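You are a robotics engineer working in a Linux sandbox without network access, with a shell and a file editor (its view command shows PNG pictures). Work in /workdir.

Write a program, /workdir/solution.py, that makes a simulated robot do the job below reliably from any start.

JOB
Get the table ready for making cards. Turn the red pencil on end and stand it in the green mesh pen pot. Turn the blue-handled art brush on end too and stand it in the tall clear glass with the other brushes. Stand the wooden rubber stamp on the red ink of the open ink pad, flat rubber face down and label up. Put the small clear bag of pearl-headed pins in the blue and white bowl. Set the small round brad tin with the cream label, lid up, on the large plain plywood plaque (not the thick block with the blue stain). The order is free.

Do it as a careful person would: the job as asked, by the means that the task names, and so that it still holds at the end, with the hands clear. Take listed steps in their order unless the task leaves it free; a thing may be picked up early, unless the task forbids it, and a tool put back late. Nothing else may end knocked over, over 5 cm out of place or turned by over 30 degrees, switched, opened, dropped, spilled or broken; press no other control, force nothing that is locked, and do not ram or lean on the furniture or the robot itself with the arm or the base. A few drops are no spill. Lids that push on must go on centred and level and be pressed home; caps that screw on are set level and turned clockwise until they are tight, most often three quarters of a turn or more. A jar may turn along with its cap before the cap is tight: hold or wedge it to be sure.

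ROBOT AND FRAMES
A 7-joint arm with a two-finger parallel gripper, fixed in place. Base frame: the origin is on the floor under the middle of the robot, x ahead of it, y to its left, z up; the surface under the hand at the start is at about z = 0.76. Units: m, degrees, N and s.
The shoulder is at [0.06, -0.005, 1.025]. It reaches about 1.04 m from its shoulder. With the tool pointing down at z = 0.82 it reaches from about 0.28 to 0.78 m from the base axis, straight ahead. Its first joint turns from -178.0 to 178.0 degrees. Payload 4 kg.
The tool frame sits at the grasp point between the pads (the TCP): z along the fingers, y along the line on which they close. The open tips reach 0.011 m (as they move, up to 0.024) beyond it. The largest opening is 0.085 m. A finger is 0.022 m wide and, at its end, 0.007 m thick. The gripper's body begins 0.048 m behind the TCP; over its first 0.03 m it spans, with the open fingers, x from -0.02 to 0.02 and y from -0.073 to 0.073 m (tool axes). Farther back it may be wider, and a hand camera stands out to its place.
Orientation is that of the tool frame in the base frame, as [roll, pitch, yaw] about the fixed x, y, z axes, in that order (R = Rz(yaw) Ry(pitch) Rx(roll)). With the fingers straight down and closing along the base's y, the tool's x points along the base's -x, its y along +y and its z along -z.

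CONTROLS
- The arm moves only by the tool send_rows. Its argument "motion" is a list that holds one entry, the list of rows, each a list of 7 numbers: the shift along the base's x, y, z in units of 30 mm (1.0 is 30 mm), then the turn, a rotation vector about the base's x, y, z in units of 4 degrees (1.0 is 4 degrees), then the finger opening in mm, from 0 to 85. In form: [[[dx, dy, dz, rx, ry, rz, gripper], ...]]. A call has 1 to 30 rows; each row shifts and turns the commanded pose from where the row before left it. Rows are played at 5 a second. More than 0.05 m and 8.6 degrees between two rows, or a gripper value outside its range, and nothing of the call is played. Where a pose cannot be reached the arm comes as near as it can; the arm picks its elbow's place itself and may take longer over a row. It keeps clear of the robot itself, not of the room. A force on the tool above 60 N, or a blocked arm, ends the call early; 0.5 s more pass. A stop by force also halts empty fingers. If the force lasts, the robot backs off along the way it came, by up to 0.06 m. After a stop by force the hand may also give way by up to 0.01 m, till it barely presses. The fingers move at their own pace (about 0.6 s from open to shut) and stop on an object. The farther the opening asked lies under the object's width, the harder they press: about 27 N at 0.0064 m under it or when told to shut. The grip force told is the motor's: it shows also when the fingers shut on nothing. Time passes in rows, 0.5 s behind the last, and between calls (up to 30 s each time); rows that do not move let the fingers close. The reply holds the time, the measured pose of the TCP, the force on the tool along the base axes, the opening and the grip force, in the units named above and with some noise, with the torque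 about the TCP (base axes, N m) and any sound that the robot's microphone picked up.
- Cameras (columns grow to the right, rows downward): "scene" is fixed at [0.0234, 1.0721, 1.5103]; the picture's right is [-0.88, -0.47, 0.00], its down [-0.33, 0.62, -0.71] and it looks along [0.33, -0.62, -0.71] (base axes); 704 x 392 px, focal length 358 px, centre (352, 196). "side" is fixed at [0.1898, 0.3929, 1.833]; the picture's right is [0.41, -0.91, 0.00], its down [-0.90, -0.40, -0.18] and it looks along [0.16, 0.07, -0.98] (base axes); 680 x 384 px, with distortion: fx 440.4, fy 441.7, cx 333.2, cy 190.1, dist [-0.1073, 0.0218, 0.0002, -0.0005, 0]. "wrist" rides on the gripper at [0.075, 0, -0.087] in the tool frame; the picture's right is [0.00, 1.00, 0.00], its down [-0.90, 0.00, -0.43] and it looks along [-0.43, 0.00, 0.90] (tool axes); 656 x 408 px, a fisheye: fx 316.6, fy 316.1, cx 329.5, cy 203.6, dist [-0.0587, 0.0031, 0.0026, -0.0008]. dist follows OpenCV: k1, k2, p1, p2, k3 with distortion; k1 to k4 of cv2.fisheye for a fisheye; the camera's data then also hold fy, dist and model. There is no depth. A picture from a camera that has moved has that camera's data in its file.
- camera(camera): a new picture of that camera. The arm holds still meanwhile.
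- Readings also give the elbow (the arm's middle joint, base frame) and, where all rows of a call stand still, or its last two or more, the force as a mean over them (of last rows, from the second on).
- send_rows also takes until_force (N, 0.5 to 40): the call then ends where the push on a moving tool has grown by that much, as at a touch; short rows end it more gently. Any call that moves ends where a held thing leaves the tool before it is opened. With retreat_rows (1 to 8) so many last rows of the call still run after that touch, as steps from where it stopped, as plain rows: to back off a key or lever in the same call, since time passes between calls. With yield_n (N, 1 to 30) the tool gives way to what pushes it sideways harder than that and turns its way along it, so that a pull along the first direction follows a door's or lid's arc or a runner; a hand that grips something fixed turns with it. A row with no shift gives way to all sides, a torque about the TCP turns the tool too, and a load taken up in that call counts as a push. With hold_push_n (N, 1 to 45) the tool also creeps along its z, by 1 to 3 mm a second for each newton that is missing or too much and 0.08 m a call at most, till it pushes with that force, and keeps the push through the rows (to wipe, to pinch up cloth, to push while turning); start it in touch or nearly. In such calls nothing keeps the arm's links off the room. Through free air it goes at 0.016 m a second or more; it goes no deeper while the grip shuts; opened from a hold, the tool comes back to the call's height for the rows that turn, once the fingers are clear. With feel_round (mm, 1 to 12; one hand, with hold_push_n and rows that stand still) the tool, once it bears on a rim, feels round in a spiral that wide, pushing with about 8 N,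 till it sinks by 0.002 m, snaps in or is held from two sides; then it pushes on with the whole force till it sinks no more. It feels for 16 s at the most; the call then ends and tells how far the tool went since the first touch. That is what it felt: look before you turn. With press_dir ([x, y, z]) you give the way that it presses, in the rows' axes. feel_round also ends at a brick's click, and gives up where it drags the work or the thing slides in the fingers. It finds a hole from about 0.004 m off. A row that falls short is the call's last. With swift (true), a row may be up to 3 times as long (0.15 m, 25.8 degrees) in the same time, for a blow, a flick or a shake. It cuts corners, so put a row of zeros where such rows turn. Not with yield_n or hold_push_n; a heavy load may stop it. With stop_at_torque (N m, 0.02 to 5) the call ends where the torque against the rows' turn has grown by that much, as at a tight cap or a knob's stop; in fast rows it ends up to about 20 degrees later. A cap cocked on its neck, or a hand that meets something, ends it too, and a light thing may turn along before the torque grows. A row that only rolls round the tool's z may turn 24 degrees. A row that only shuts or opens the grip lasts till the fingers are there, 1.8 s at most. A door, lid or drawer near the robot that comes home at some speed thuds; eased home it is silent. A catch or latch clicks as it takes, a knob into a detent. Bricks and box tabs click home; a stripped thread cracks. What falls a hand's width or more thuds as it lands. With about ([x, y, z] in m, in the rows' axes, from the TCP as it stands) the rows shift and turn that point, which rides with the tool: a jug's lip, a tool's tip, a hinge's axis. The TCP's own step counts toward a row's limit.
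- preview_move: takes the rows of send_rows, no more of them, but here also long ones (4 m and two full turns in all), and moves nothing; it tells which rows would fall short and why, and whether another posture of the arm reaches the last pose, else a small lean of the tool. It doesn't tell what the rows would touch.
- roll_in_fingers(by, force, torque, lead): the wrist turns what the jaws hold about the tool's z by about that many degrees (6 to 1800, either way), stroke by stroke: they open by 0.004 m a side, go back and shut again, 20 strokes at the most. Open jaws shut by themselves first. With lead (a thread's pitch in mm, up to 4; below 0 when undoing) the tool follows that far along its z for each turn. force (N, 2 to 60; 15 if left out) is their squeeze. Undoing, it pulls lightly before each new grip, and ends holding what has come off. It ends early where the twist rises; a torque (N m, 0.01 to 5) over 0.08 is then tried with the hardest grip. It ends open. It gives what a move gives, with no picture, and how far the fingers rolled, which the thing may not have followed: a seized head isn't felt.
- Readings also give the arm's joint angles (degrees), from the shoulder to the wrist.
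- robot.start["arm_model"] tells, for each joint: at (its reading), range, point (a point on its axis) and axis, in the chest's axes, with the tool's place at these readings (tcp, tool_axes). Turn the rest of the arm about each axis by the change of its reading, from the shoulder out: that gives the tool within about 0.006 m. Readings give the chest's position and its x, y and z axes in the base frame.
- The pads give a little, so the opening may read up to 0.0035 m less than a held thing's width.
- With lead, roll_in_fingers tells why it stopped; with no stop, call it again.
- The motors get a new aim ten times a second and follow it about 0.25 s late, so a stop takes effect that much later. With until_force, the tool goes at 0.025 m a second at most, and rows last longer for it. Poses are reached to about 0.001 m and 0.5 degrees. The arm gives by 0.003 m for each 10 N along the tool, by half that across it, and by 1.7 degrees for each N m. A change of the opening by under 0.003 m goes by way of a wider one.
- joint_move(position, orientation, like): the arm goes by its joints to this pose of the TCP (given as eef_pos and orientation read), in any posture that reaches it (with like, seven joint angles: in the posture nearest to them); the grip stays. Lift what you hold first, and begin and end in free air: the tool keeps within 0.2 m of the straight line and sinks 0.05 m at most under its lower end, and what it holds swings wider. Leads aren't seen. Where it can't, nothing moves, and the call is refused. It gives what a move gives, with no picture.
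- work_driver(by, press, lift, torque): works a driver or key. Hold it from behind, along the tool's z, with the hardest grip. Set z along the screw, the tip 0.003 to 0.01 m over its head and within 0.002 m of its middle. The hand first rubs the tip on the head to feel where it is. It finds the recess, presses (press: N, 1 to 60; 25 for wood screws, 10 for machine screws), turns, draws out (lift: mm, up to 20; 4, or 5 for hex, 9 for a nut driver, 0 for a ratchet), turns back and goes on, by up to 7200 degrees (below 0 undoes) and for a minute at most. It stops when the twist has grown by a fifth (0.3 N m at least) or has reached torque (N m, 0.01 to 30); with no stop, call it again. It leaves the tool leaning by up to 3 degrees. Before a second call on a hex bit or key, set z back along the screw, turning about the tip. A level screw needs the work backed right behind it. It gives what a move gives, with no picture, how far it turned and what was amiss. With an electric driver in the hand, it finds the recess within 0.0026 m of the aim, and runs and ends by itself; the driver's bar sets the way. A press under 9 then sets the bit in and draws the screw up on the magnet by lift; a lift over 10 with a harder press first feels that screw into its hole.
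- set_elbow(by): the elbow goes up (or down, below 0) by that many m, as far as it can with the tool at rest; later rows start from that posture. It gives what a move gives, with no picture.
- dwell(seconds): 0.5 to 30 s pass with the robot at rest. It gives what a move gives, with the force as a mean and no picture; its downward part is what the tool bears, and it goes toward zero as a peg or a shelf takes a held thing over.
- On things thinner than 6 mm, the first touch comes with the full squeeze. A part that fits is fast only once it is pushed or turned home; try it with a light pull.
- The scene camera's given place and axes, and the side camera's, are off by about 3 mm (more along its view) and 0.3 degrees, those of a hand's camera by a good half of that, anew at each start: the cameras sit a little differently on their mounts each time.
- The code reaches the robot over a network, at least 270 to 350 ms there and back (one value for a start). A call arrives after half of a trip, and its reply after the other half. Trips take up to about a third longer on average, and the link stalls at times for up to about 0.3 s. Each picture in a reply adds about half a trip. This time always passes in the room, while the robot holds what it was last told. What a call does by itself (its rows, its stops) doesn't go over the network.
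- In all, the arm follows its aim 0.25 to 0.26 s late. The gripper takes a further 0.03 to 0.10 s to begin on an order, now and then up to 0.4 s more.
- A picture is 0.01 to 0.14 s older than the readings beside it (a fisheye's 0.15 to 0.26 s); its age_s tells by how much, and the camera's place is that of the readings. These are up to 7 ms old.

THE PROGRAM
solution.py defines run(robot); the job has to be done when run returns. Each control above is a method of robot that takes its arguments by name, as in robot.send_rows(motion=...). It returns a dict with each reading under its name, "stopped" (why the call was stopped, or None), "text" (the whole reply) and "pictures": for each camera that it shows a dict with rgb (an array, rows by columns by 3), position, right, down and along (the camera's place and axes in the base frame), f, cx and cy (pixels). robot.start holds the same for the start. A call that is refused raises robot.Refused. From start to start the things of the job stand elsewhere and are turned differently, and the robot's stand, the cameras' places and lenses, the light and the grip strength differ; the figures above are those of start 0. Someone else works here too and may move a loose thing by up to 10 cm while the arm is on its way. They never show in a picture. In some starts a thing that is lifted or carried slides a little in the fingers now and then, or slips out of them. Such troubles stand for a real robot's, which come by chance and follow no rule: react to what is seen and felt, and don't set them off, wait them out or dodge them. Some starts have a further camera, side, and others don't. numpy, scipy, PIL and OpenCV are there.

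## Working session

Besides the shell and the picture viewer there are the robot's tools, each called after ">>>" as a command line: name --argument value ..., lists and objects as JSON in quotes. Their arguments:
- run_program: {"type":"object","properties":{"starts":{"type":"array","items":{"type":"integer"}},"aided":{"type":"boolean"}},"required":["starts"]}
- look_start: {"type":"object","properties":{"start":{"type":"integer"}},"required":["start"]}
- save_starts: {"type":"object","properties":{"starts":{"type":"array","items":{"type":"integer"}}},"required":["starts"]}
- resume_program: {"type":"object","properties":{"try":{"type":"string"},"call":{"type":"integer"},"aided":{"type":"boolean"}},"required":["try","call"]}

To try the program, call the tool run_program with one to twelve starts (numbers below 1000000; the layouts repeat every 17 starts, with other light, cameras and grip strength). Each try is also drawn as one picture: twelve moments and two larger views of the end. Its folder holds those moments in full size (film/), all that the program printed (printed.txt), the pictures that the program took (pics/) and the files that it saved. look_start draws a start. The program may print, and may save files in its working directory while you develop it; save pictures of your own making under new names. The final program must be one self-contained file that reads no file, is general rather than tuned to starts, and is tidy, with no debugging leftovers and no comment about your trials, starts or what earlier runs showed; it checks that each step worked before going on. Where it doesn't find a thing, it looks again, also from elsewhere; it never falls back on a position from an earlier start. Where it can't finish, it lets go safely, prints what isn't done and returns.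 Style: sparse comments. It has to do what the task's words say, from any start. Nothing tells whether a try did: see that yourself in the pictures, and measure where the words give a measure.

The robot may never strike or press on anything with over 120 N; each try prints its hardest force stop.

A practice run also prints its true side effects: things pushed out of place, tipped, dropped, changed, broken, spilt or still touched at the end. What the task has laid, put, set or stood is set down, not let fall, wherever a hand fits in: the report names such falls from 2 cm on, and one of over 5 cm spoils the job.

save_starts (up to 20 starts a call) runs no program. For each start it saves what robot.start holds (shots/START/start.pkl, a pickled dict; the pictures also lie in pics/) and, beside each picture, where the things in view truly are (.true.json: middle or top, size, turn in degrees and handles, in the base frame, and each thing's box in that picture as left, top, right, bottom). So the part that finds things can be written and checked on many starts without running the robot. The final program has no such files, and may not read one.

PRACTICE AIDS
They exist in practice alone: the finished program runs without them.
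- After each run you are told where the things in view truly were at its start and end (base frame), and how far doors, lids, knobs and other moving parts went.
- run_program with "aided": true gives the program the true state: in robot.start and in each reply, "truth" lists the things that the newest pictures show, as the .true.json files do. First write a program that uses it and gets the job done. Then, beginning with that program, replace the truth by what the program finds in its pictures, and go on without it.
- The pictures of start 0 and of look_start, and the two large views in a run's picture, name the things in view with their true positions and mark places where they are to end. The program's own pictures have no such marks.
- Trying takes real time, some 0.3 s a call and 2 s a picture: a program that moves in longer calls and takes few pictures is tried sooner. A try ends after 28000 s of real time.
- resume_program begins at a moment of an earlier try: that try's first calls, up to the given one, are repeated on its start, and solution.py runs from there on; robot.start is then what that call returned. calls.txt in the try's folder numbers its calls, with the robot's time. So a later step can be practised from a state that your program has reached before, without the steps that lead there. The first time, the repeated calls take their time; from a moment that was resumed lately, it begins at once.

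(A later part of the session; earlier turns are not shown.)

```bash
cd /workdir && cat src/c_eyes.py
```

```text
# ---------------------------------------------------------------- what the things look like

def frame(x, y, z, step=0.008):
    corners = np.array([[x, y, z], [-x, y, z], [-x, -y, z], [x, -y, z], [x, y, z]])
    return np.vstack([line(a, b, step)[:-1] for a, b in zip(corners[:-1], corners[1:])])


def strip(start, end, ys=(0,), step=0.008):
    return np.vstack([line([start, y, 0.004], [end, y, 0.004], step) for y in ys])


def rings(radii, z, count=32):
    return np.vstack([ring(radius, z, count) for radius in radii])


def beads(*which):
    return np.vstack([PEARLS[i] + ring(0.003, 0, 5) for i in which])


PEARLS = np.array([[0.1, -9.2, 5.3], [-13, -8.1, 5.2], [-25.1, 14.8, 12.9], [11.6, -12.3, 5.3], [23.1, -16.9, 4.9],
                   [27.6, -4.1, 5.4], [-23, 24.8, 29.6], [-7.2, 25.1, 31.4], [-16.1, 24.2, 14.2]]) / 1000

# The turns to try, and the cues (map, points, poor mean, good mean). The first cue holds at any turn
# and only narrows the search.
TURNS = {"stamp": range(0, 180, 10), "pad": range(0, 360, 8), "plaque": range(0, 180, 8), "bag": range(0, 360, 8),
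         "brush": range(0, 360, 2), "pencil": range(0, 360, 3)}
CROSSING = np.vstack([ring(0.002, 0.004, 4), ring(0.014, 0.004, 20)])
CUES = {
    "stamp": [("wood", ring(0.011, 0.028, 8), 0.3, 0.5), ("spot", sheet(0.036, 0.008, 0.028, 0.004), 0.2, 0.45),
              ("wood", frame(0.028, 0.013, 0.028), 0.5, 0.75), ("wood", frame(0.044, 0.029, 0.028), 0.55, 0.3),
              ("spot", frame(0.0235, 0.0105, 0.028, 0.004), 0.5, 0.3)],
    "pad": [("red", ring(0.026, 0.014, 12), 0.1, 0.2), ("red", frame(0.045, 0.026, 0.014, 0.02), 0.45, 0.7),
            ("dark", sheet(0.08, 0.04, 0.005, 0.04) + [0, 0.072, 0], 0.05, 0.3),
            ("red", frame(0.06, 0.041, 0.014), 0.4, 0.15), ("dark", frame(0.052, 0.033, 0.014), 0.25, 0.5)],
    "plaque": [("wood", rings((0.038, 0.052), 0.009, 8), 0.15, 0.25), ("wood", frame(0.055, 0.035, 0.009, 0.02), 0.45, 0.7),
               ("wood", frame(0.067, 0.047, 0.009), 0.3, 0.1), ("line", frame(0.052, 0.033, 0.009), 0.16, 0.08)],
    "tin": [("label", ring(0.019, 0.022, 8), 0.15, 0.3), ("label", rings((0.012, 0.02, 0.026), 0.022, 12), 0.25, 0.55),
            ("wood", ring(0.02, 0.022, 16), 0.4, 0.1), ("line", ring(0.02, 0.022), 0.07, 0.03),
            ("print", rings((0.003, 0.008, 0.013), 0.022, 12), 0.04, 0.11), ("red", rings((0.003, 0.01), 0.022, 8), 0.25, 0.1),
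            ("spot", ring(0.0315, 0.022), 0.04, 0.14)],
    "bag": [("spot", rings((0.012, 0.024), 0.008, 7), 0.12, 0.2), ("red", beads(1, 2), 0.1, 0.3),
            ("wood", beads(0), 0.3, 0.65), ("spot", beads(3, 4, 5), 0.25, 0.5), ("spot", beads(6, 7, 8), 0.25, 0.45),
            ("red", beads(3, 4, 5), 0.2, 0.08), ("wood", beads(3, 4, 5), 0.3, 0.1), ("spot", ring(0.05, 0.004), 0.35, 0.18)],
    "bowl": [("rim", ring(0.064, 0.06, 16), 0.1, 0.2), ("rim", ring(0.064, 0.06, 64), 0.14, 0.28),
             ("rim", rings((0.04, 0.05, 0.057), 0.06), 0.1, 0.04), ("dark", ring(0.055, 0.06), 0.6, 0.3)],
    "pot": [("green", ring(0.039, 0.098, 12), 0.2, 0.3), ("green", ring(0.039, 0.098, 48), 0.22, 0.42),
            ("green", ring(0.047, 0.098), 0.55, 0.35), ("green", rings((0.015, 0.03), 0.006, 12), 0.3, 0.6)],
    "glass": [("line", ring(0.0313, 0.15, 16), 0.15, 0.3), ("line", ring(0.0313, 0.15, 64), 0.25, 0.48),
              ("line", rings((0.026, 0.037), 0.15), 0.36, 0.22), ("green", ring(0.0313, 0.15), 0.25, 0.1),
              ("red", np.vstack([rings((0.008, 0.016, 0.022), z, 16) for z in (0.08, 0.11, 0.14)]), -0.06, 0.06)],
    "brush": [("blue", CROSSING, 0.06, 0.12), ("blue", strip(-0.03, 0.048, (-0.002, 0.002), 0.015), 0.3, 0.55),
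              ("blue", strip(-0.104, -0.035, (-0.0015, 0, 0.0015), 0.015), 0.05, 0.25),
              ("blue", strip(-0.1, 0.05, (-0.011, 0.011)), 0.3, 0.12), ("blue", strip(0.06, 0.11), 0.4, 0.15),
              ("wood", strip(0.088, 0.102, step=0.003), 0.05, 0.35)],
    "pencil": [("red", CROSSING, 0.06, 0.12), ("red", strip(-0.058, 0.068, (-0.002, 0.002), 0.02), 0.3, 0.5),
               ("red", strip(0.005, 0.068, (-0.003, 0, 0.003), 0.015), 0.08, 0.25),
               ("red", strip(-0.058, -0.005, (-0.003, 0, 0.003), 0.015), 0.08, 0.25),
               ("red", strip(-0.06, 0.07, (-0.01, 0.01)), 0.3, 0.12), ("red", strip(0.082, 0.1, step=0.003), 0.2, 0.06),
               ("red", strip(-0.073, -0.067, step=0.002), 0.4, 0.15), ("red", strip(-0.084, -0.079, step=0.002), 0.03, 0.2),
               ("red", strip(-0.11, -0.094, step=0.003), 0.3, 0.1)]}

# Edges (map, points on the thing, points just off it) give the exact place.
EDGES = {
    "stamp": [("wood", frame(0.03, 0.015, 0.028, 0.003), frame(0.0325, 0.0175, 0.028, 0.003)),
              ("spot", frame(0.0185, 0.0045, 0.028, 0.001), frame(0.0225, 0.008, 0.028, 0.001))],
    "pad": [("red", frame(0.05, 0.031, 0.014, 0.004), frame(0.0535, 0.0345, 0.014, 0.004)),
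            ("dark", frame(0.0515, 0.0325, 0.014, 0.004), frame(0.0555, 0.0365, 0.014, 0.004))],
    "plaque": [("wood", frame(0.0588, 0.0388, 0.009, 0.004), frame(0.0615, 0.0415, 0.009, 0.004))],
    "tin": [("light", ring(0.0267, 0.022, 64), ring(0.0295, 0.022, 64)), ("cream", ring(0.0267, 0.022, 64), ring(0.0295, 0.022, 64))],
    "bag": [("spot", beads(*range(9)), ring(0.046, 0.004)), ("red", beads(1, 2), beads(0)), ("wood", beads(0), beads(1, 3))],
    "bowl": [("blue line", ring(0.064, 0.06, 96), ring(0.061, 0.06, 96))],
    "pot": [("green", ring(0.039, 0.096, 64), ring(0.0425, 0.096, 64)),
            ("line", ring(0.039, 0.096, 64), rings((0.035, 0.043), 0.096))],
    "glass": [("line", ring(0.0313, 0.15, 96), rings((0.0283, 0.0343), 0.15, 48))],
    "brush": [("blue", strip(-0.105, 0.05, (-0.002, 0, 0.002), 0.004), strip(-0.105, 0.05, (-0.006, -0.004, 0.004, 0.006))),
              ("blue", strip(0.047, 0.052, step=0.001), strip(0.054, 0.059, step=0.001)),
              ("wood", strip(0.085, 0.09, step=0.001), strip(0.078, 0.083, step=0.001))],
    "pencil": [("red", strip(-0.06, 0.07, (-0.003, 0, 0.003), 0.004), strip(-0.06, 0.07, (-0.007, -0.005, 0.005, 0.007))),
               ("red", strip(-0.061, -0.056, step=0.001), strip(-0.069, -0.064, step=0.001)),
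               ("red", strip(0.066, 0.071, step=0.001), strip(0.074, 0.079, step=0.001))]}
SHARP = {"stamp": 0.7, "pad": 0.6, "plaque": 0.3, "tin": 0.35, "bag": 1.7, "bowl": 0.22, "pot": 0.55, "glass": 0.3,
         "brush": 1.2, "pencil": 1.6}

for form, half, top in (("stamp on its side", 0.031, 0.032), ("stamp on its end", 0.016, 0.062)):
    face = sheet(2 * half - 0.006, 0.016, top) - [0, 0.002, 0]
    rubber = line([0.004 - half, 0.012, top - 0.002], [half - 0.004, 0.012, top - 0.002], 0.003)
    TURNS[form], SHARP[form] = range(0, 360, 10), 1.1
    CUES[form] = [("wood", ring(0.007, top, 8), 0.3, 0.5), ("wood", face, 0.6, 0.85), ("red", rubber, 0.15, 0.45),
                  ("wood", frame(half + 0.013, 0.027, top), 0.55, 0.3), ("line", face, 0.15, 0.06)]
    EDGES[form] = [("wood", frame(half - 0.001, 0.0108, top, 0.003) - [0, 0.0022, 0],
                    frame(half + 0.0015, 0.0133, top, 0.003) - [0, 0.0022, 0]), ("red", rubber, rubber - [0, 0.005, 0])]
form = "stamp on its back"
TURNS[form], SHARP[form] = range(0, 180, 10), 1.0
CUES[form] = [("red", ring(0.01, 0.028, 8), 0.3, 0.5), ("red", sheet(0.05, 0.02, 0.028, 0.01), 0.5, 0.8),
              ("red", frame(0.036, 0.021, 0.028), 0.3, 0.1), ("wood", frame(0.0305, 0.0155, 0.0235, 0.003), 0.15, 0.4)]
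EDGES[form] = [("red", frame(0.0278, 0.0128, 0.028, 0.003), frame(0.0305, 0.0155, 0.028, 0.003)),
               ("wood", frame(0.0305, 0.0155, 0.0235, 0.003), frame(0.034, 0.019, 0.0235, 0.003))]

# A rod's paint: its colour, the maps for its thin end and for its body, and where it begins and ends.
PAINT = {"brush": ("blue", "rim", "deep blue", -0.108, 0.053), "pencil": ("red", "red", "red", -0.062, 0.072)}
SEAT = {"pad": (0.05, 0.033), "plaque": (0.058, 0.038), "bowl": (0.035, 0.035)}
FOUND = 0.3


def frames_of(spots):
    """The frames of things that lie level at the spots [x, y, z, yaw]."""
    return spots[:, :3], spin(spots[:, 3])


def grid(low, high, step):
    x, y = np.meshgrid(np.arange(low[0], high[0], step), np.arange(low[1], high[1], step))
    return np.column_stack([x.ravel(), y.ravel(), np.full(x.size, TABLE), np.zeros(x.size)])


def cue_value(views, cue, frames, unseen=0.5):
    kind, points, poor, good = cue
    mean, share = read(views, kind, points, frames)
    trust = ramp(share, 0.05, 0.3)
    return trust * (0.02 + 0.98 * ramp(mean, poor, good)) + (1 - trust) * unseen


def sharpness(views, edges, frames):
    total = 0.0
    for kind, on, off in edges:
        (inside, share), (outside, other) = read(views, kind, on, frames), read(views, kind, off, frames)
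        total = total + (inside - outside) * ramp(np.minimum(share, other), 0.05, 0.15)
    return total


def fitted(views, form, start, expected=False):
    """The thing at the spot near `start` where its edges lie best on the pictures; less is asked where it is expected."""
    spot, turn = start, np.degrees(1 / np.linalg.norm(SHAPE[form][:, :2], axis=1).max())
    moves = np.array(list(product((0, -1, 1), (0, -1, 1), (0,), (0, -turn, turn) if form in TURNS else (0,))))
    for step in (0.003, 0.0015, 0.0007, 0.0003):
        for _ in range(3):
            spots = spot + step * moves
            sharp = sharpness(views, EDGES[form], frames_of(spots))
            spot = spots[np.argmax(sharp)]
            if np.argmax(sharp) == 0:
                break
    frames = frames_of(spot[None])
    values = np.sort([cue_value(views, cue, frames)[0] for cue in CUES[form][1:]])
    if expected and np.linalg.norm((spot - start)[:2]) < 0.006 and form.split()[0] in PLACE:
        values = values[1:]
    score = np.prod(values) * ramp(sharp.max() / SHARP[form], 0.5, 1)
    seen = read(views, *EDGES[form][0][:2], frames)[1][0]
    return Thing(form, spot[:3], spot[3], score, seen, sharp.max())


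def search(views, form, spots, hint=None):
    """The best match for a thing that lies about one of the spots, or None; less is asked of it at the hint."""
    first, *others = CUES[form]
    turns = np.array(TURNS.get(form, [0]))
    spots = np.repeat(spots[cue_value(views, first, frames_of(spots), unseen=0.0) > 0.1], len(turns), axis=0)
    spots[:, 3], values = np.resize(turns, len(spots)), np.ones(len(spots))
    for cue in others:
        if len(spots):
            values = values * cue_value(views, cue, frames_of(spots))
            spots, values = spots[values > 0.025], values[values > 0.025]
    matches = []
    if hint is not None:
        match = fitted(views, form, hint.spot(), expected=True)
        matches.append(replace(match, score=min(1, (3 if match.apart(hint) < 0.01 else 1) * match.score)))
    if len(spots):
        values = np.sqrt(values) * sharpness(views, EDGES[form], frames_of(spots))
    while len(spots) and len(matches) < 5:
        start = spots[np.argmax(values)]
        matches.append(fitted(views, form, start))
        apart = (np.linalg.norm(spots[:, :2] - start[:2], axis=1) > 0.012) | (np.abs(wrap(spots[:, 3] - start[3])) > 30)
        spots, values = spots[apart], values[apart]
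    matches = [match for match in matches if match.score > FOUND]
    return max(matches, key=lambda match: np.sqrt(match.score * match.seen) * match.sharp, default=None)


def brushes_in(views, glass):
    """Points along the brushes that stand in the glass, from its foot, found by their heads of bristles."""
    spots = grid(glass.at - 0.06, glass.at + 0.06, 0.0015)
    head = line([0, 0, 0.214], [0, 0, 0.226], 0.003)
    reads = [read([view], "wood", head, frames_of(spots)) for view in views]
    values = np.min([np.where(share > 0.5, mean, 0.6) for mean, share in reads], axis=0)
    values = values * (np.sum([share > 0.5 for _, share in reads], axis=0) > 1)
    places, brushes = spots[:, :3] - glass.at, []
    while values.max() > 0.35:
        top = places[np.argmax(values)]
        group = (np.linalg.norm(places - top, axis=1) < 0.008) & (values > 0)
        top = np.average(places[group], axis=0, weights=values[group])
        crossing = top * min(0.85, 0.027 / np.linalg.norm(top)) + 0.15 * UP
        slope = (top + 0.22 * UP - crossing) / 0.07
        brushes.append(line(crossing - 0.137 * slope, crossing + 0.09 * slope))
        values[group] = 0
    print('     heads', [b[-5].round(3).tolist() for b in brushes])  # dev
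    return np.vstack(brushes + [np.zeros((0, 3))])


def standing_rod(views, name, holder):
    """How clearly a rod of the right colour stands in the holder, and points along it from the holder's foot."""
    inner, mouth = (0.02, 0.028) if holder.name == "glass" else (0.034, 0.036)
    feet, crossings = ([p for p in grid((-r, -r), (r + 0.001, r + 0.001), step)[:, :3] - TABLE * UP if np.linalg.norm(p) <= r]
                       for r, step in ((inner, 0.006), (mouth, 0.003)))
    feet, crossings = np.swapaxes(list(product(feet, crossings)), 0, 1)
    feet = feet + FLOOR[holder.name] * UP
    along = unit(crossings + HEIGHT[holder.name] * UP - feet)
    across = unit(np.cross(along, [1, 0, 0]))
    frames = holder.at + feet, np.stack([along, across, np.cross(along, across)], -1)
    start, end = (0.09, 0.16) if name == "brush" else (0.06, 0.145)
    core = line([start, 0, 0], [end, 0, 0], 0.008)
    flanks = np.vstack([core[::2] + offset for offset in np.roll(ring(0.01, 0, 6), 1, axis=1)])
    values = np.mean([sharpness([view], [(PAINT[name][0], core, flanks)], frames) for view in views], axis=0)
    best = np.argmax(values)
    return values[best], line(feet[best], feet[best] + LENGTH[name] * along[best])


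def regripped(view, hold):
    """The hold on a rod as the picture shows it, if it has clearly slid along itself or swung between the pads."""
    _, thin, thick, start, end = PAINT[hold.name]
    paint = np.array([[start, 0, 0.005 if hold.name == "brush" else 0.008], [end, 0, 0.008]])
    thin, thick = (cv2.dilate(view.maps[kind], np.ones((1, 11))) for kind in (thin, thick))
    pixels = view.project(to_base(view.pose, hold.place(line(*paint))))
    full = np.percentile(cv2.remap(thick, pixels[None], None, cv2.INTER_LINEAR), 75)
    spread = view.of_hand(thin=thin, thick=ramp(thick, 0.55 * full, 0.8 * full + 0.01))
    steps = np.outer(np.arange(0.001, 0.012, 0.001), [1, 0, 0])
    edges = [("thin", paint[0] + steps, paint[0] - steps), ("thick", paint[1] - steps, paint[1] + steps),
             ("thick", line(*paint), np.vstack([paint[0] - 3 * steps, paint[1] + steps]))]
    body, along = hold.place(SHAPE[hold.name]), hold.matrix[:, 0]
    pivot = body[np.argmin(np.linalg.norm(body - 0.015 * UP, axis=1))]
    slides, swings = np.array(list(product(np.linspace(-0.04, 0.04, 81), np.linspace(-30, 30, 121)))).T
    turns = Rotation.from_euler("y", swings, degrees=True).as_matrix()
    places = pivot + np.einsum("nij,nj->ni", turns, hold.at - pivot + slides[:, None] * along)
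    frames = to_base(view.pose, places), axes(view.pose) @ turns @ hold.matrix
    values = sharpness([spread], edges, frames) - 8 * np.abs(slides) - 0.01 * np.abs(swings)
    best = np.argmax(values)
    print('    ', hold.name, 'slide', slides[best].round(4), swings[best], values[best].round(2), values[len(values) // 2].round(2))  # dev
    clear = values[best] > 1.5 and (abs(slides[best]) > 0.006 or abs(swings[best]) > 4.5)
    return replace(hold, at=places[best], matrix=turns[best] @ hold.matrix) if clear else hold


def finger_outline(grown):
    """Points of the tool frame along those edges of the open fingers that the camera sees against the table."""
    inner, side, tip = 0.0422 - grown, 0.0096 + grown, 0.0099 + grown
    edges = np.vstack([line([-side, inner, -0.02], [-side, inner, 0.004], 0.003),
                       line([-0.007, inner, tip], [0.008, inner, tip], 0.002),
                       line([side, 0.044, tip], [side, 0.049, tip], 0.0007)])
    return np.vstack([edges, edges * [1, -1, 1]])


def camera_error(views):
    """How far the camera sits off its stated place (tool frame), from where it sees the open fingers."""
    view = views[0].of_hand(light=np.mean([view.maps["light"] for view in views], axis=0))
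    error, moves = np.zeros(3), np.array(list(product(range(-5, 6), repeat=3)))
    for step, band in ((0.0016, 0.0016), (0.0005, 0.0005), (0.00015, 0.0005)):
        errors = error + step * moves
        frames = to_base(view.pose, -errors), np.tile(axes(view.pose), (len(errors), 1, 1))
        contrast = sharpness([view], [("light", finger_outline(band), finger_outline(-band))], frames)
        error = errors[np.argmax(contrast)]
    print('     camera', (1000 * error).round(1), contrast.max().round(2))  # dev
    return error * (contrast.max() > 0.15)


class Eyes:
    """Takes pictures with the hand camera and keeps track of where the things are."""

    def __init__(self, robot, pilot):
        self.robot, self.pilot = robot, pilot
        self.things = {}
        self.dropped = set()
        self.error = np.zeros(3)
        self.unfit = None

    def look(self):
        reply = self.robot.camera(camera="wrist")
        dev_log(self, reply)  # dev
        return View(reply["pictures"]["wrist"], self.pilot.pose, self.pilot.width, self.error)

    def calibrate(self, views):
        self.error = camera_error(views)
        for view in views:
            view.position += axes(view.pose) @ self.error

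    def seated(self, name, spots):
        """Raises the spots on the pad, on the plaque and in the bowl to the height at which a thing rests there."""
        for seat, half in SEAT.items():
            if name in PLACE and seat in self.things:
                on = (np.abs(self.things[seat].local(spots[:, :3])[:, :2]) < half).all(1)
                spots[on, 2] = TABLE + FLOOR[seat]
        return spots

    def uncovered(self, name, views):
        """The views without what is hidden by a thing that has been set on this one."""
        for load, seat in PLACE.items():
            if seat == name and load in self.things and name in self.things and self.things[load].at[2] > TABLE + 0.004:
                views = [view.behind(self.things[load].points()) for view in views]
        return views

    def keep(self, found):
        known = self.things.get(found.name)
        if known:
            period = 180 if found.form in ("stamp", "stamp on its back", "plaque") else 360
            found.yaw, found.contents = known.yaw + wrap(found.yaw - known.yaw, period), known.contents
        elif found.name == "glass":
            found.contents = CROWN
        self.things[found.name] = found

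    def best_form(self, name, views, spots, known=None):
        """The best match for a thing that stands; for one that has had a fall, also for the ways that it may lie."""
        views, spots = self.uncovered(name, views), self.seated(name, spots)
        forms = [name, *FALLEN.get(name, [])] if name in self.dropped else [known.form if known else name]
        matches = [search(views, form, spots, known if known and known.form == form else None) for form in forms]
        return max(filter(None, matches), key=lambda match: match.score * match.seen, default=None)

    def find(self, name, views):
        """Looks for a thing all over the table, and tells whether it was found."""
        spots = grid((0.1, -0.5), (1.0, 1.0), 0.003)
        found = self.best_form(name, views, spots[np.linalg.norm(spots[:, :2] - SHOULDER[:2], axis=1) < 0.98])
        print('     find', name, found and (found.form, found.spot().round(3).tolist(), round(float(found.score), 2), round(float(found.seen), 2), round(float(found.sharp), 2)))  # dev
        if found:
            self.keep(found)
        return found is not None

    def locate(self, name, views):
        """The thing as the views show it near its last known place; at a new place it has to be in full sight."""
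        known = self.things[name]
        found = self.best_form(name, views, grid(known.at - 0.13, known.at + 0.13, 0.003), known)
        if found and (np.linalg.norm((found.at - known.at)[:2]) < 0.012 or found.score > 0.5 and found.seen > 0.7):
            return found
        return None

    def refresh(self, name, views):
        """Notes where the thing is now; returns how far that is from its last known place, or None if unseen."""
        known, found = self.things[name], self.locate(name, views)
        print('     refresh', found.form if found else name, found and (found.spot().round(3).tolist(), round(float(found.score), 2), round(float(found.seen), 2), round(float(found.sharp), 2), round(1000 * float(np.linalg.norm(found.at - known.at)), 1)))  # dev
        if found is None:
            return None
        self.keep(found)
        return found.apart(known) if found.form == known.form else np.inf

    def tall(self, but):
        return Obstacles(thing for name, thing in self.things.items() if name != but and HEIGHT[name] > 0.05)

    def hidden(self, name, view):
        thing = self.things[name]
        return (read([view], *EDGES[thing.form][0][:2], frames_of(thing.spot()[None]))[1][0] < 0.35
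                or self.tall(name).gaps(line(thing.at + 0.03 * UP, view.position)).min() < 0)

    def watch(self, view, *but):
        """Notes the other things nearby that the view shows at a new place, and tells whether there were any."""
        moved = False
        for name, known in list(self.things.items()):
            if name not in but and np.linalg.norm(known.at - view.position) < 0.5:
                found = self.locate(name, [view])
                if found and np.linalg.norm(found.at - known.at) > 0.03:
                    print('     watch', name, known.at.round(3), found.at.round(3))  # dev
                    self.keep(found)
                    moved = True
        return moved

    def chart(self, views):
        """Notes where there is no bare table to lay a thing on, leaving aside the known things."""
        spots = grid((0.0, -0.6), (1.1, 1.1), 0.01)
        plain, share = read(views, "plain", sheet(0.008, 0.008, 0, 0.008), frames_of(spots))
        known = cKDTree(np.vstack([thing.points()[:, :2] for thing in self.things.values()] + [SHOULDER[:2]]))
        self.unfit = cKDTree(spots[(plain * share < 0.55) & (known.query(spots[:, :2])[0] > 0.025), :2])

    def bare(self, thing):
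        return self.unfit.query(thing.points()[:, :2])[0].min() > 0.015

    def shows_inside(self, name, views):
        """Whether the views show a rod standing in its holder, or the bag lying in the bowl."""
        target = self.things[PLACE[name]]
        if name in LENGTH:
            clearness, body = standing_rod(views, name, target)
            print('     standing', name, round(float(clearness), 2), body[[0, -1]].round(3).tolist())  # dev
            if clearness > 0.4:
                self.things.pop(name, None)
                target.contents = np.vstack([target.contents, body])
            return clearness > 0.4
        filled = read(views, "spot", rings((0.006, 0.016, 0.026), 0.032), frames_of(target.spot()[None]))[0][0]
        print('     filled', round(float(filled), 2))  # dev
        return filled > 0.12

    def rests_on(self, name):
        """Whether the stamp is wholly on the ink, or the tin well on the plaque."""
        offsets = np.abs(self.things[PLACE[name]].local(self.things[name].place(SHAPE[name]))[:, :2]).max(0)
        print('     offsets', name, offsets.round(4))  # dev
        return self.things[name].form == name and (offsets < ((0.05, 0.031) if name == "stamp" else (0.064, 0.048))).all()
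```

```bash
cd /workdir && cat src/d_pilot.py src/e_plan.py
```

```text
# ---------------------------------------------------------------- moving

class Pilot:
    """Moves the hand and keeps the latest readings."""

    def __init__(self, robot):
        self.robot = robot
        self.arm = Arm(robot.start)
        self.aim = OPEN
        self.note(robot.start)

    def note(self, reply):
        if "eef_pos" in reply:
            matrix = Rotation.from_euler("xyz", reply["orientation"], degrees=True).as_matrix()
            self.pose = pose_of(reply["eef_pos"], matrix)
            self.width = reply["grip_width"]
            self.force, self.time = np.array(reply["ft_force"]), reply.get('time_s')  # dev
            self.q = np.radians(reply["joint angles"])
        return reply.get("stopped")

    def rows(self, poses):
        poses = np.vstack([self.pose, poses])
        matrices = axes(poses)
        turns = Rotation.from_matrix(matrices[1:] @ np.swapaxes(matrices[:-1], 1, 2)).as_rotvec(degrees=True)
        return np.column_stack([np.diff(poses[:, :3], axis=0) / 0.03, turns / 4,
                                np.full(len(turns), 1000 * self.aim)]).tolist()

    def play(self, poses, **options):
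        """Follows the poses; returns why it stopped early, if it did."""
        for part in np.array_split(poses, -(-len(poses) // 30)):
            reply = self.robot.send_rows(motion=[self.rows(part)], **options)
            stopped = self.note(reply)
            if stopped:
                return stopped
            if "out of reach" in reply["text"] or np.linalg.norm(self.pose[:3] - part[-1, :3]) > 0.02:
                print('DBG', len(part), part[-1].round(4), self.pose.round(4), reply['text'])  # dev
                raise FellShort("the arm fell short")
        return None

    def near(self, goal):
        goal = np.array(goal, float)
        goal[3] = self.pose[3] + wrap(goal[3] - self.pose[3])
        return goal

    def follow(self, poses):
        stopped = self.play(poses)
        if stopped:
            raise Trouble(f"a move was stopped ({stopped})")

    def move(self, *goals, step=0.03, turn=6.0):
        self.follow(sampled([self.pose] + [self.near(goal) for goal in goals], step, turn))

    def feel(self, goal, force=4.0, step=0.004):
        """Moves toward the goal until something is touched, and tells whether it was."""
        stopped = self.play(sampled([self.pose, self.near(goal)], step, 3.0), until_force=force)
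        if stopped: print('     feel:', stopped, (self.pose - self.near(goal))[:3].round(4), self.force)  # dev
        return bool(stopped)

    def land(self, goal, force):
        """Lowers the hand till it touches near the goal; returns how far above the goal that was, or None."""
        touched = self.feel(shifted(goal, 0.005 * UP), force + 1) or self.feel(shifted(goal, -0.014 * UP), force, 0.0012)
        return self.pose[2] - goal[2] if touched else None

    def fingers(self, width, rows=1):
        aims = np.linspace(self.width, width, rows + 1)[1:]
        self.aim = width
        self.note(self.robot.send_rows(motion=[[[0, 0, 0, 0, 0, 0, 1000 * min(w, OPEN)] for w in aims]]))

    def reaches(self, waypoints):
        poses = sampled([self.pose] + list(waypoints), 0.12, 25.0)
        try:
            return "fall short" not in self.robot.preview_move(motion=[self.rows(poses)])["text"]
        except self.robot.Refused:
            return False

    def jump(self, pose, q):
        orientation = Rotation.from_matrix(axes(pose)).as_euler("xyz", degrees=True)
        try:
            stopped = self.note(self.robot.joint_move(position=pose[:3].tolist(), orientation=orientation.tolist(),
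                                                      like=np.degrees(q).tolist()))
        except self.robot.Refused:
            print('DBG refused', sys.exc_info()[1])  # dev
            return False
        if stopped:
            raise Trouble(f"a move was stopped ({stopped})")
        return True


# ---------------------------------------------------------------- choosing grips and ways to set down

GRIP_STATION = {"brush": 0.069, "pencil": 0.054}


@dataclass
class Option:
    """A chain of poses that leads from free air to a grip or a release."""
    poses: np.ndarray
    opening: float
    cost: float
    width: float = 0.0

    def __post_init__(self):
        self.poses[:, 3] = self.poses[0, 3] + wrap(self.poses[:, 3] - self.poses[0, 3])


def above(pose, back=0.045, up=0.045):
    return shifted(pose, up * UP - back * axes(pose)[:, 2])


def viewpoint(camera, head, tilt):
    return pose_with(CAMERA, np.array(camera, float), head, tilt)


def viewpoints(thing, tall):
    """The places to look at a thing from close by; those from which `tall` points hide it cost more."""
    height = {"glass": 0.45, "pot": 0.34}.get(thing.name, 0.29 if thing.name in LENGTH else 0.26)
    options = []
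    for back, turn, more in product((0.13, 0.19) if thing.name == "glass" else (-0.03, 0.02, 0.08, 0.14, 0.2),
                                    (0, -45, 45), (0, 0.07, 0.14)):
        head, middle = outward(thing.at) + turn, thing.at + HEIGHT[thing.name] * UP
        camera = thing.at - back * level(head) + (height + more) * UP
        tilt = 16 + np.degrees(np.arctan2(back, camera[2] - middle[2]))
        hidden = tall.gaps(line(middle, camera)).min() < 0.02
        options.append(Option(viewpoint(camera, head, tilt)[None], OPEN,
                              8 * abs(back - 0.02) + abs(turn) / 70 + 10 * more + 2 * hidden))
    return options


def grip_at(point, head, tilt, width, opening, cost):
    """A grip whose lowest finger corner comes to the height of `point`, with the pads astride it."""
    t = np.radians(tilt)
    if width < 0.02:
        local = np.array([-0.011 * min(1, tilt / 20), 0, tip_reach(width)])
        rise = 0.011 * np.sin(t) * (1 - min(1, tilt / 20))
    else:
        local = np.array([-0.004 * np.sin(t), 0, tip_reach(width) - 0.009])
        rise = 0.009 * np.cos(t) + (0.011 - 0.004 * np.sin(t)) * np.sin(t)
    pose = pose_with(local, point + rise * UP, head, tilt)
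    return Option(np.array([above(pose), above(pose, 0.015, 0.015), pose]), opening, cost, width)


def rolling_grips(thing):
    """Grips at a steep slant, with which the hand can roll a fallen stamp toward its y."""
    width, options = np.ptp(SHAPE[thing.form][:, 0]), []
    for turn, tilt in ((90, 52), (90, 58), (-90, -32), (-90, -38)):
        pose = pose_with((tip_reach(width) - 0.002) * UP, thing.at + middle_of(thing.form), thing.yaw + turn, tilt)
        options.append(Option(np.array([above(pose), above(pose, 0.015, 0.015), pose]), min(OPEN, width + 0.026), 0, width))
    return options


def grips(thing, flat=False):
    """The ways to take a thing; `flat` ones only serve to lay it down elsewhere."""
    name, at, yaw = thing.name, thing.at, thing.yaw
    tilts = (0, 8, 15, 22, 30, 38, 46)
    if thing.form in ROLLED and not flat:
        return rolling_grips(thing)
    if name == "stamp":
        widths, low = np.ptp(SHAPE[thing.form], axis=0)[1::-1], 2 * middle_of(thing.form) - 0.021 * UP
        return [grip_at(at + low, yaw + 90 * k, tilt, widths[k % 2], min(OPEN, widths[k % 2] + 0.026),
                        (widths[k % 2] > 0.05) + abs(tilt - 15) / 40) for k in range(4) for tilt in tilts]
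    if name == "tin":
        return [grip_at(at + 0.005 * UP, outward(at) + turn, tilt, 0.071, OPEN, abs(turn) / 60 + abs(tilt - 15) / 40)
                for turn in range(-90, 91, 15) for tilt in tilts]
    if name == "bag":
        ends, slope = thing.place(np.array([[0, 0.013, 0.01], [0, 0.008, 0.003]]))
        return [grip_at(ends, yaw + 90 * k, tilt, 0.06, OPEN, abs(tilt - 15) / 40) if k % 2 else
                grip_at(slope, yaw + 90 * k, tilt, 0.043, 0.078, 3 + abs(tilt - 15) / 40)
                for k in range(4) for tilt in tilts]
    if flat:
        return [grip_at(thing.place(np.array([station, 0, 0.001])), yaw + turn, tilt, 0.008, 0.03,
                        20 * abs(station - 0.01) + tilt / 30)
                for station in (-0.035, -0.01, 0.01, 0.035) for turn in (0, 180) for tilt in (0, 20, 35)]
    ends, best = ((1,), 55) if name == "brush" else ((1, -1), 48)
    return [grip_at(thing.place(np.array([end * GRIP_STATION[name], 0, 0.001])), yaw + 90 + 90 * end, best + more,
                    0.008, 0.03, abs(more) / 10 + 0.2 * (end > 0)) for end in ends for more in (-6, -3, 0, 4)]


def upright(ahead, lean, top):
    """A rod's frame: on end with its end `top` up, leaning by the level vector `lean` (radians)."""
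    x = top * unit(UP + lean)
    y = unit(np.cross(x, level(ahead)))
    return np.column_stack([x, y, np.cross(x, y)])


def top_end(hold):
    return 1.0 if hold.matrix[0, 0] + hold.matrix[2, 0] < 0 else -1.0


def foot_of(hold):
    return np.array([-top_end(hold) * LENGTH[hold.name] / 2, 0, HEIGHT[hold.name] / 2])


def free_side(glass):
    """The level direction in which the mouth of the glass is farthest from the brushes in it."""
    standing = glass.contents[glass.contents[:, 2] > 0.13]
    if not len(standing):
        return -level(outward(glass.at))
    sides = level(np.arange(0, 360, 10.0))
    gaps = np.linalg.norm(0.018 * sides[:, None, :2] - standing[:, :2], axis=2)
    return sides[np.argmax(gaps.min(1) + 0.3 * gaps.mean(1))]


def standings(hold, holder):
    """The ways to stand a held rod in its holder, where it ends leaning lightly toward the rim.

    The hand turns about the rod on the way down, so that it can end beside what stands there already.
    """
    top, foot, options = top_end(hold), foot_of(hold), []
    glass = holder.name == "glass"
    free, height = free_side(holder), HEIGHT[holder.name]
    for turn in range(-120, 121, 8):
        first, last = outward(holder.at) + np.clip(turn, -48, 48), outward(holder.at) + turn
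        side, offset, lean = (free, 0.006, 0.09) if glass else (level(last), 0.021, 0.1)
        mouth, inside, down = (hold.pose_for(foot, holder.at + out * side + z * UP, upright(ahead, slope * side, top))
                               for out, z, ahead, slope in ((0.006, height + 0.028, first, 0), (0.006, 0.55 * height, last, 0),
                                                            (offset, FLOOR[holder.name], last, lean)))
        entries = [0.1 * UP, *(0.05 * level(first + np.array([180, 90, -90])))] if glass else [0.01 * UP]
        for entry in entries:
            porch = shifted(mouth, entry)
            gate = shifted(porch, -(0.06 if glass else 0.04) * level(first))
            options.append(Option(np.array([gate, porch, mouth, inside, down]), hold.width + 0.016,
                                  abs(turn) / 160 + 3 * entry[2]))
    return options


def settings(hold, spot, yaws, cost=0.0, tips=(0,)):
    """The ways to set a held thing down level at a spot, or tipped by a few degrees about the jaws' line."""
    options = []
    for yaw in yaws:
        for tip in tips:
            pose = hold.pose_for(np.zeros(3), spot, spin(yaw))
            pose = pose_with(hold.at, spot + abs(tip) * 0.0004 * UP, pose[3], pose[4] + tip, pose[5])
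            hover = shifted(above(pose, 0.02, 0.055), -0.03 * (hold.name != "bag") * level(pose[3]))
            options.append(Option(np.array([hover, above(pose, 0.003, 0.02), pose]), min(OPEN, hold.width + 0.016),
                                  cost + abs(tip) / 20 + abs(wrap(pose[3] - outward(spot))) / 120))
    return options


def placings(hold, target):
    if hold.name in LENGTH:
        return standings(hold, target)
    spot = target.at + FLOOR[target.name] * UP
    if hold.name == "stamp":
        return [option for skew in (0, -6, 6, -12, 12)
                for option in settings(hold, spot, target.yaw + skew + np.array([0, 180]), abs(skew) / 8)]
    ahead = outward(spot) - bearing(hold.matrix[0])
    return settings(hold, spot, ahead + np.arange(-75, 76, 15), tips=(0, -12, 12, 24) if hold.name == "bag" else (0,))
```

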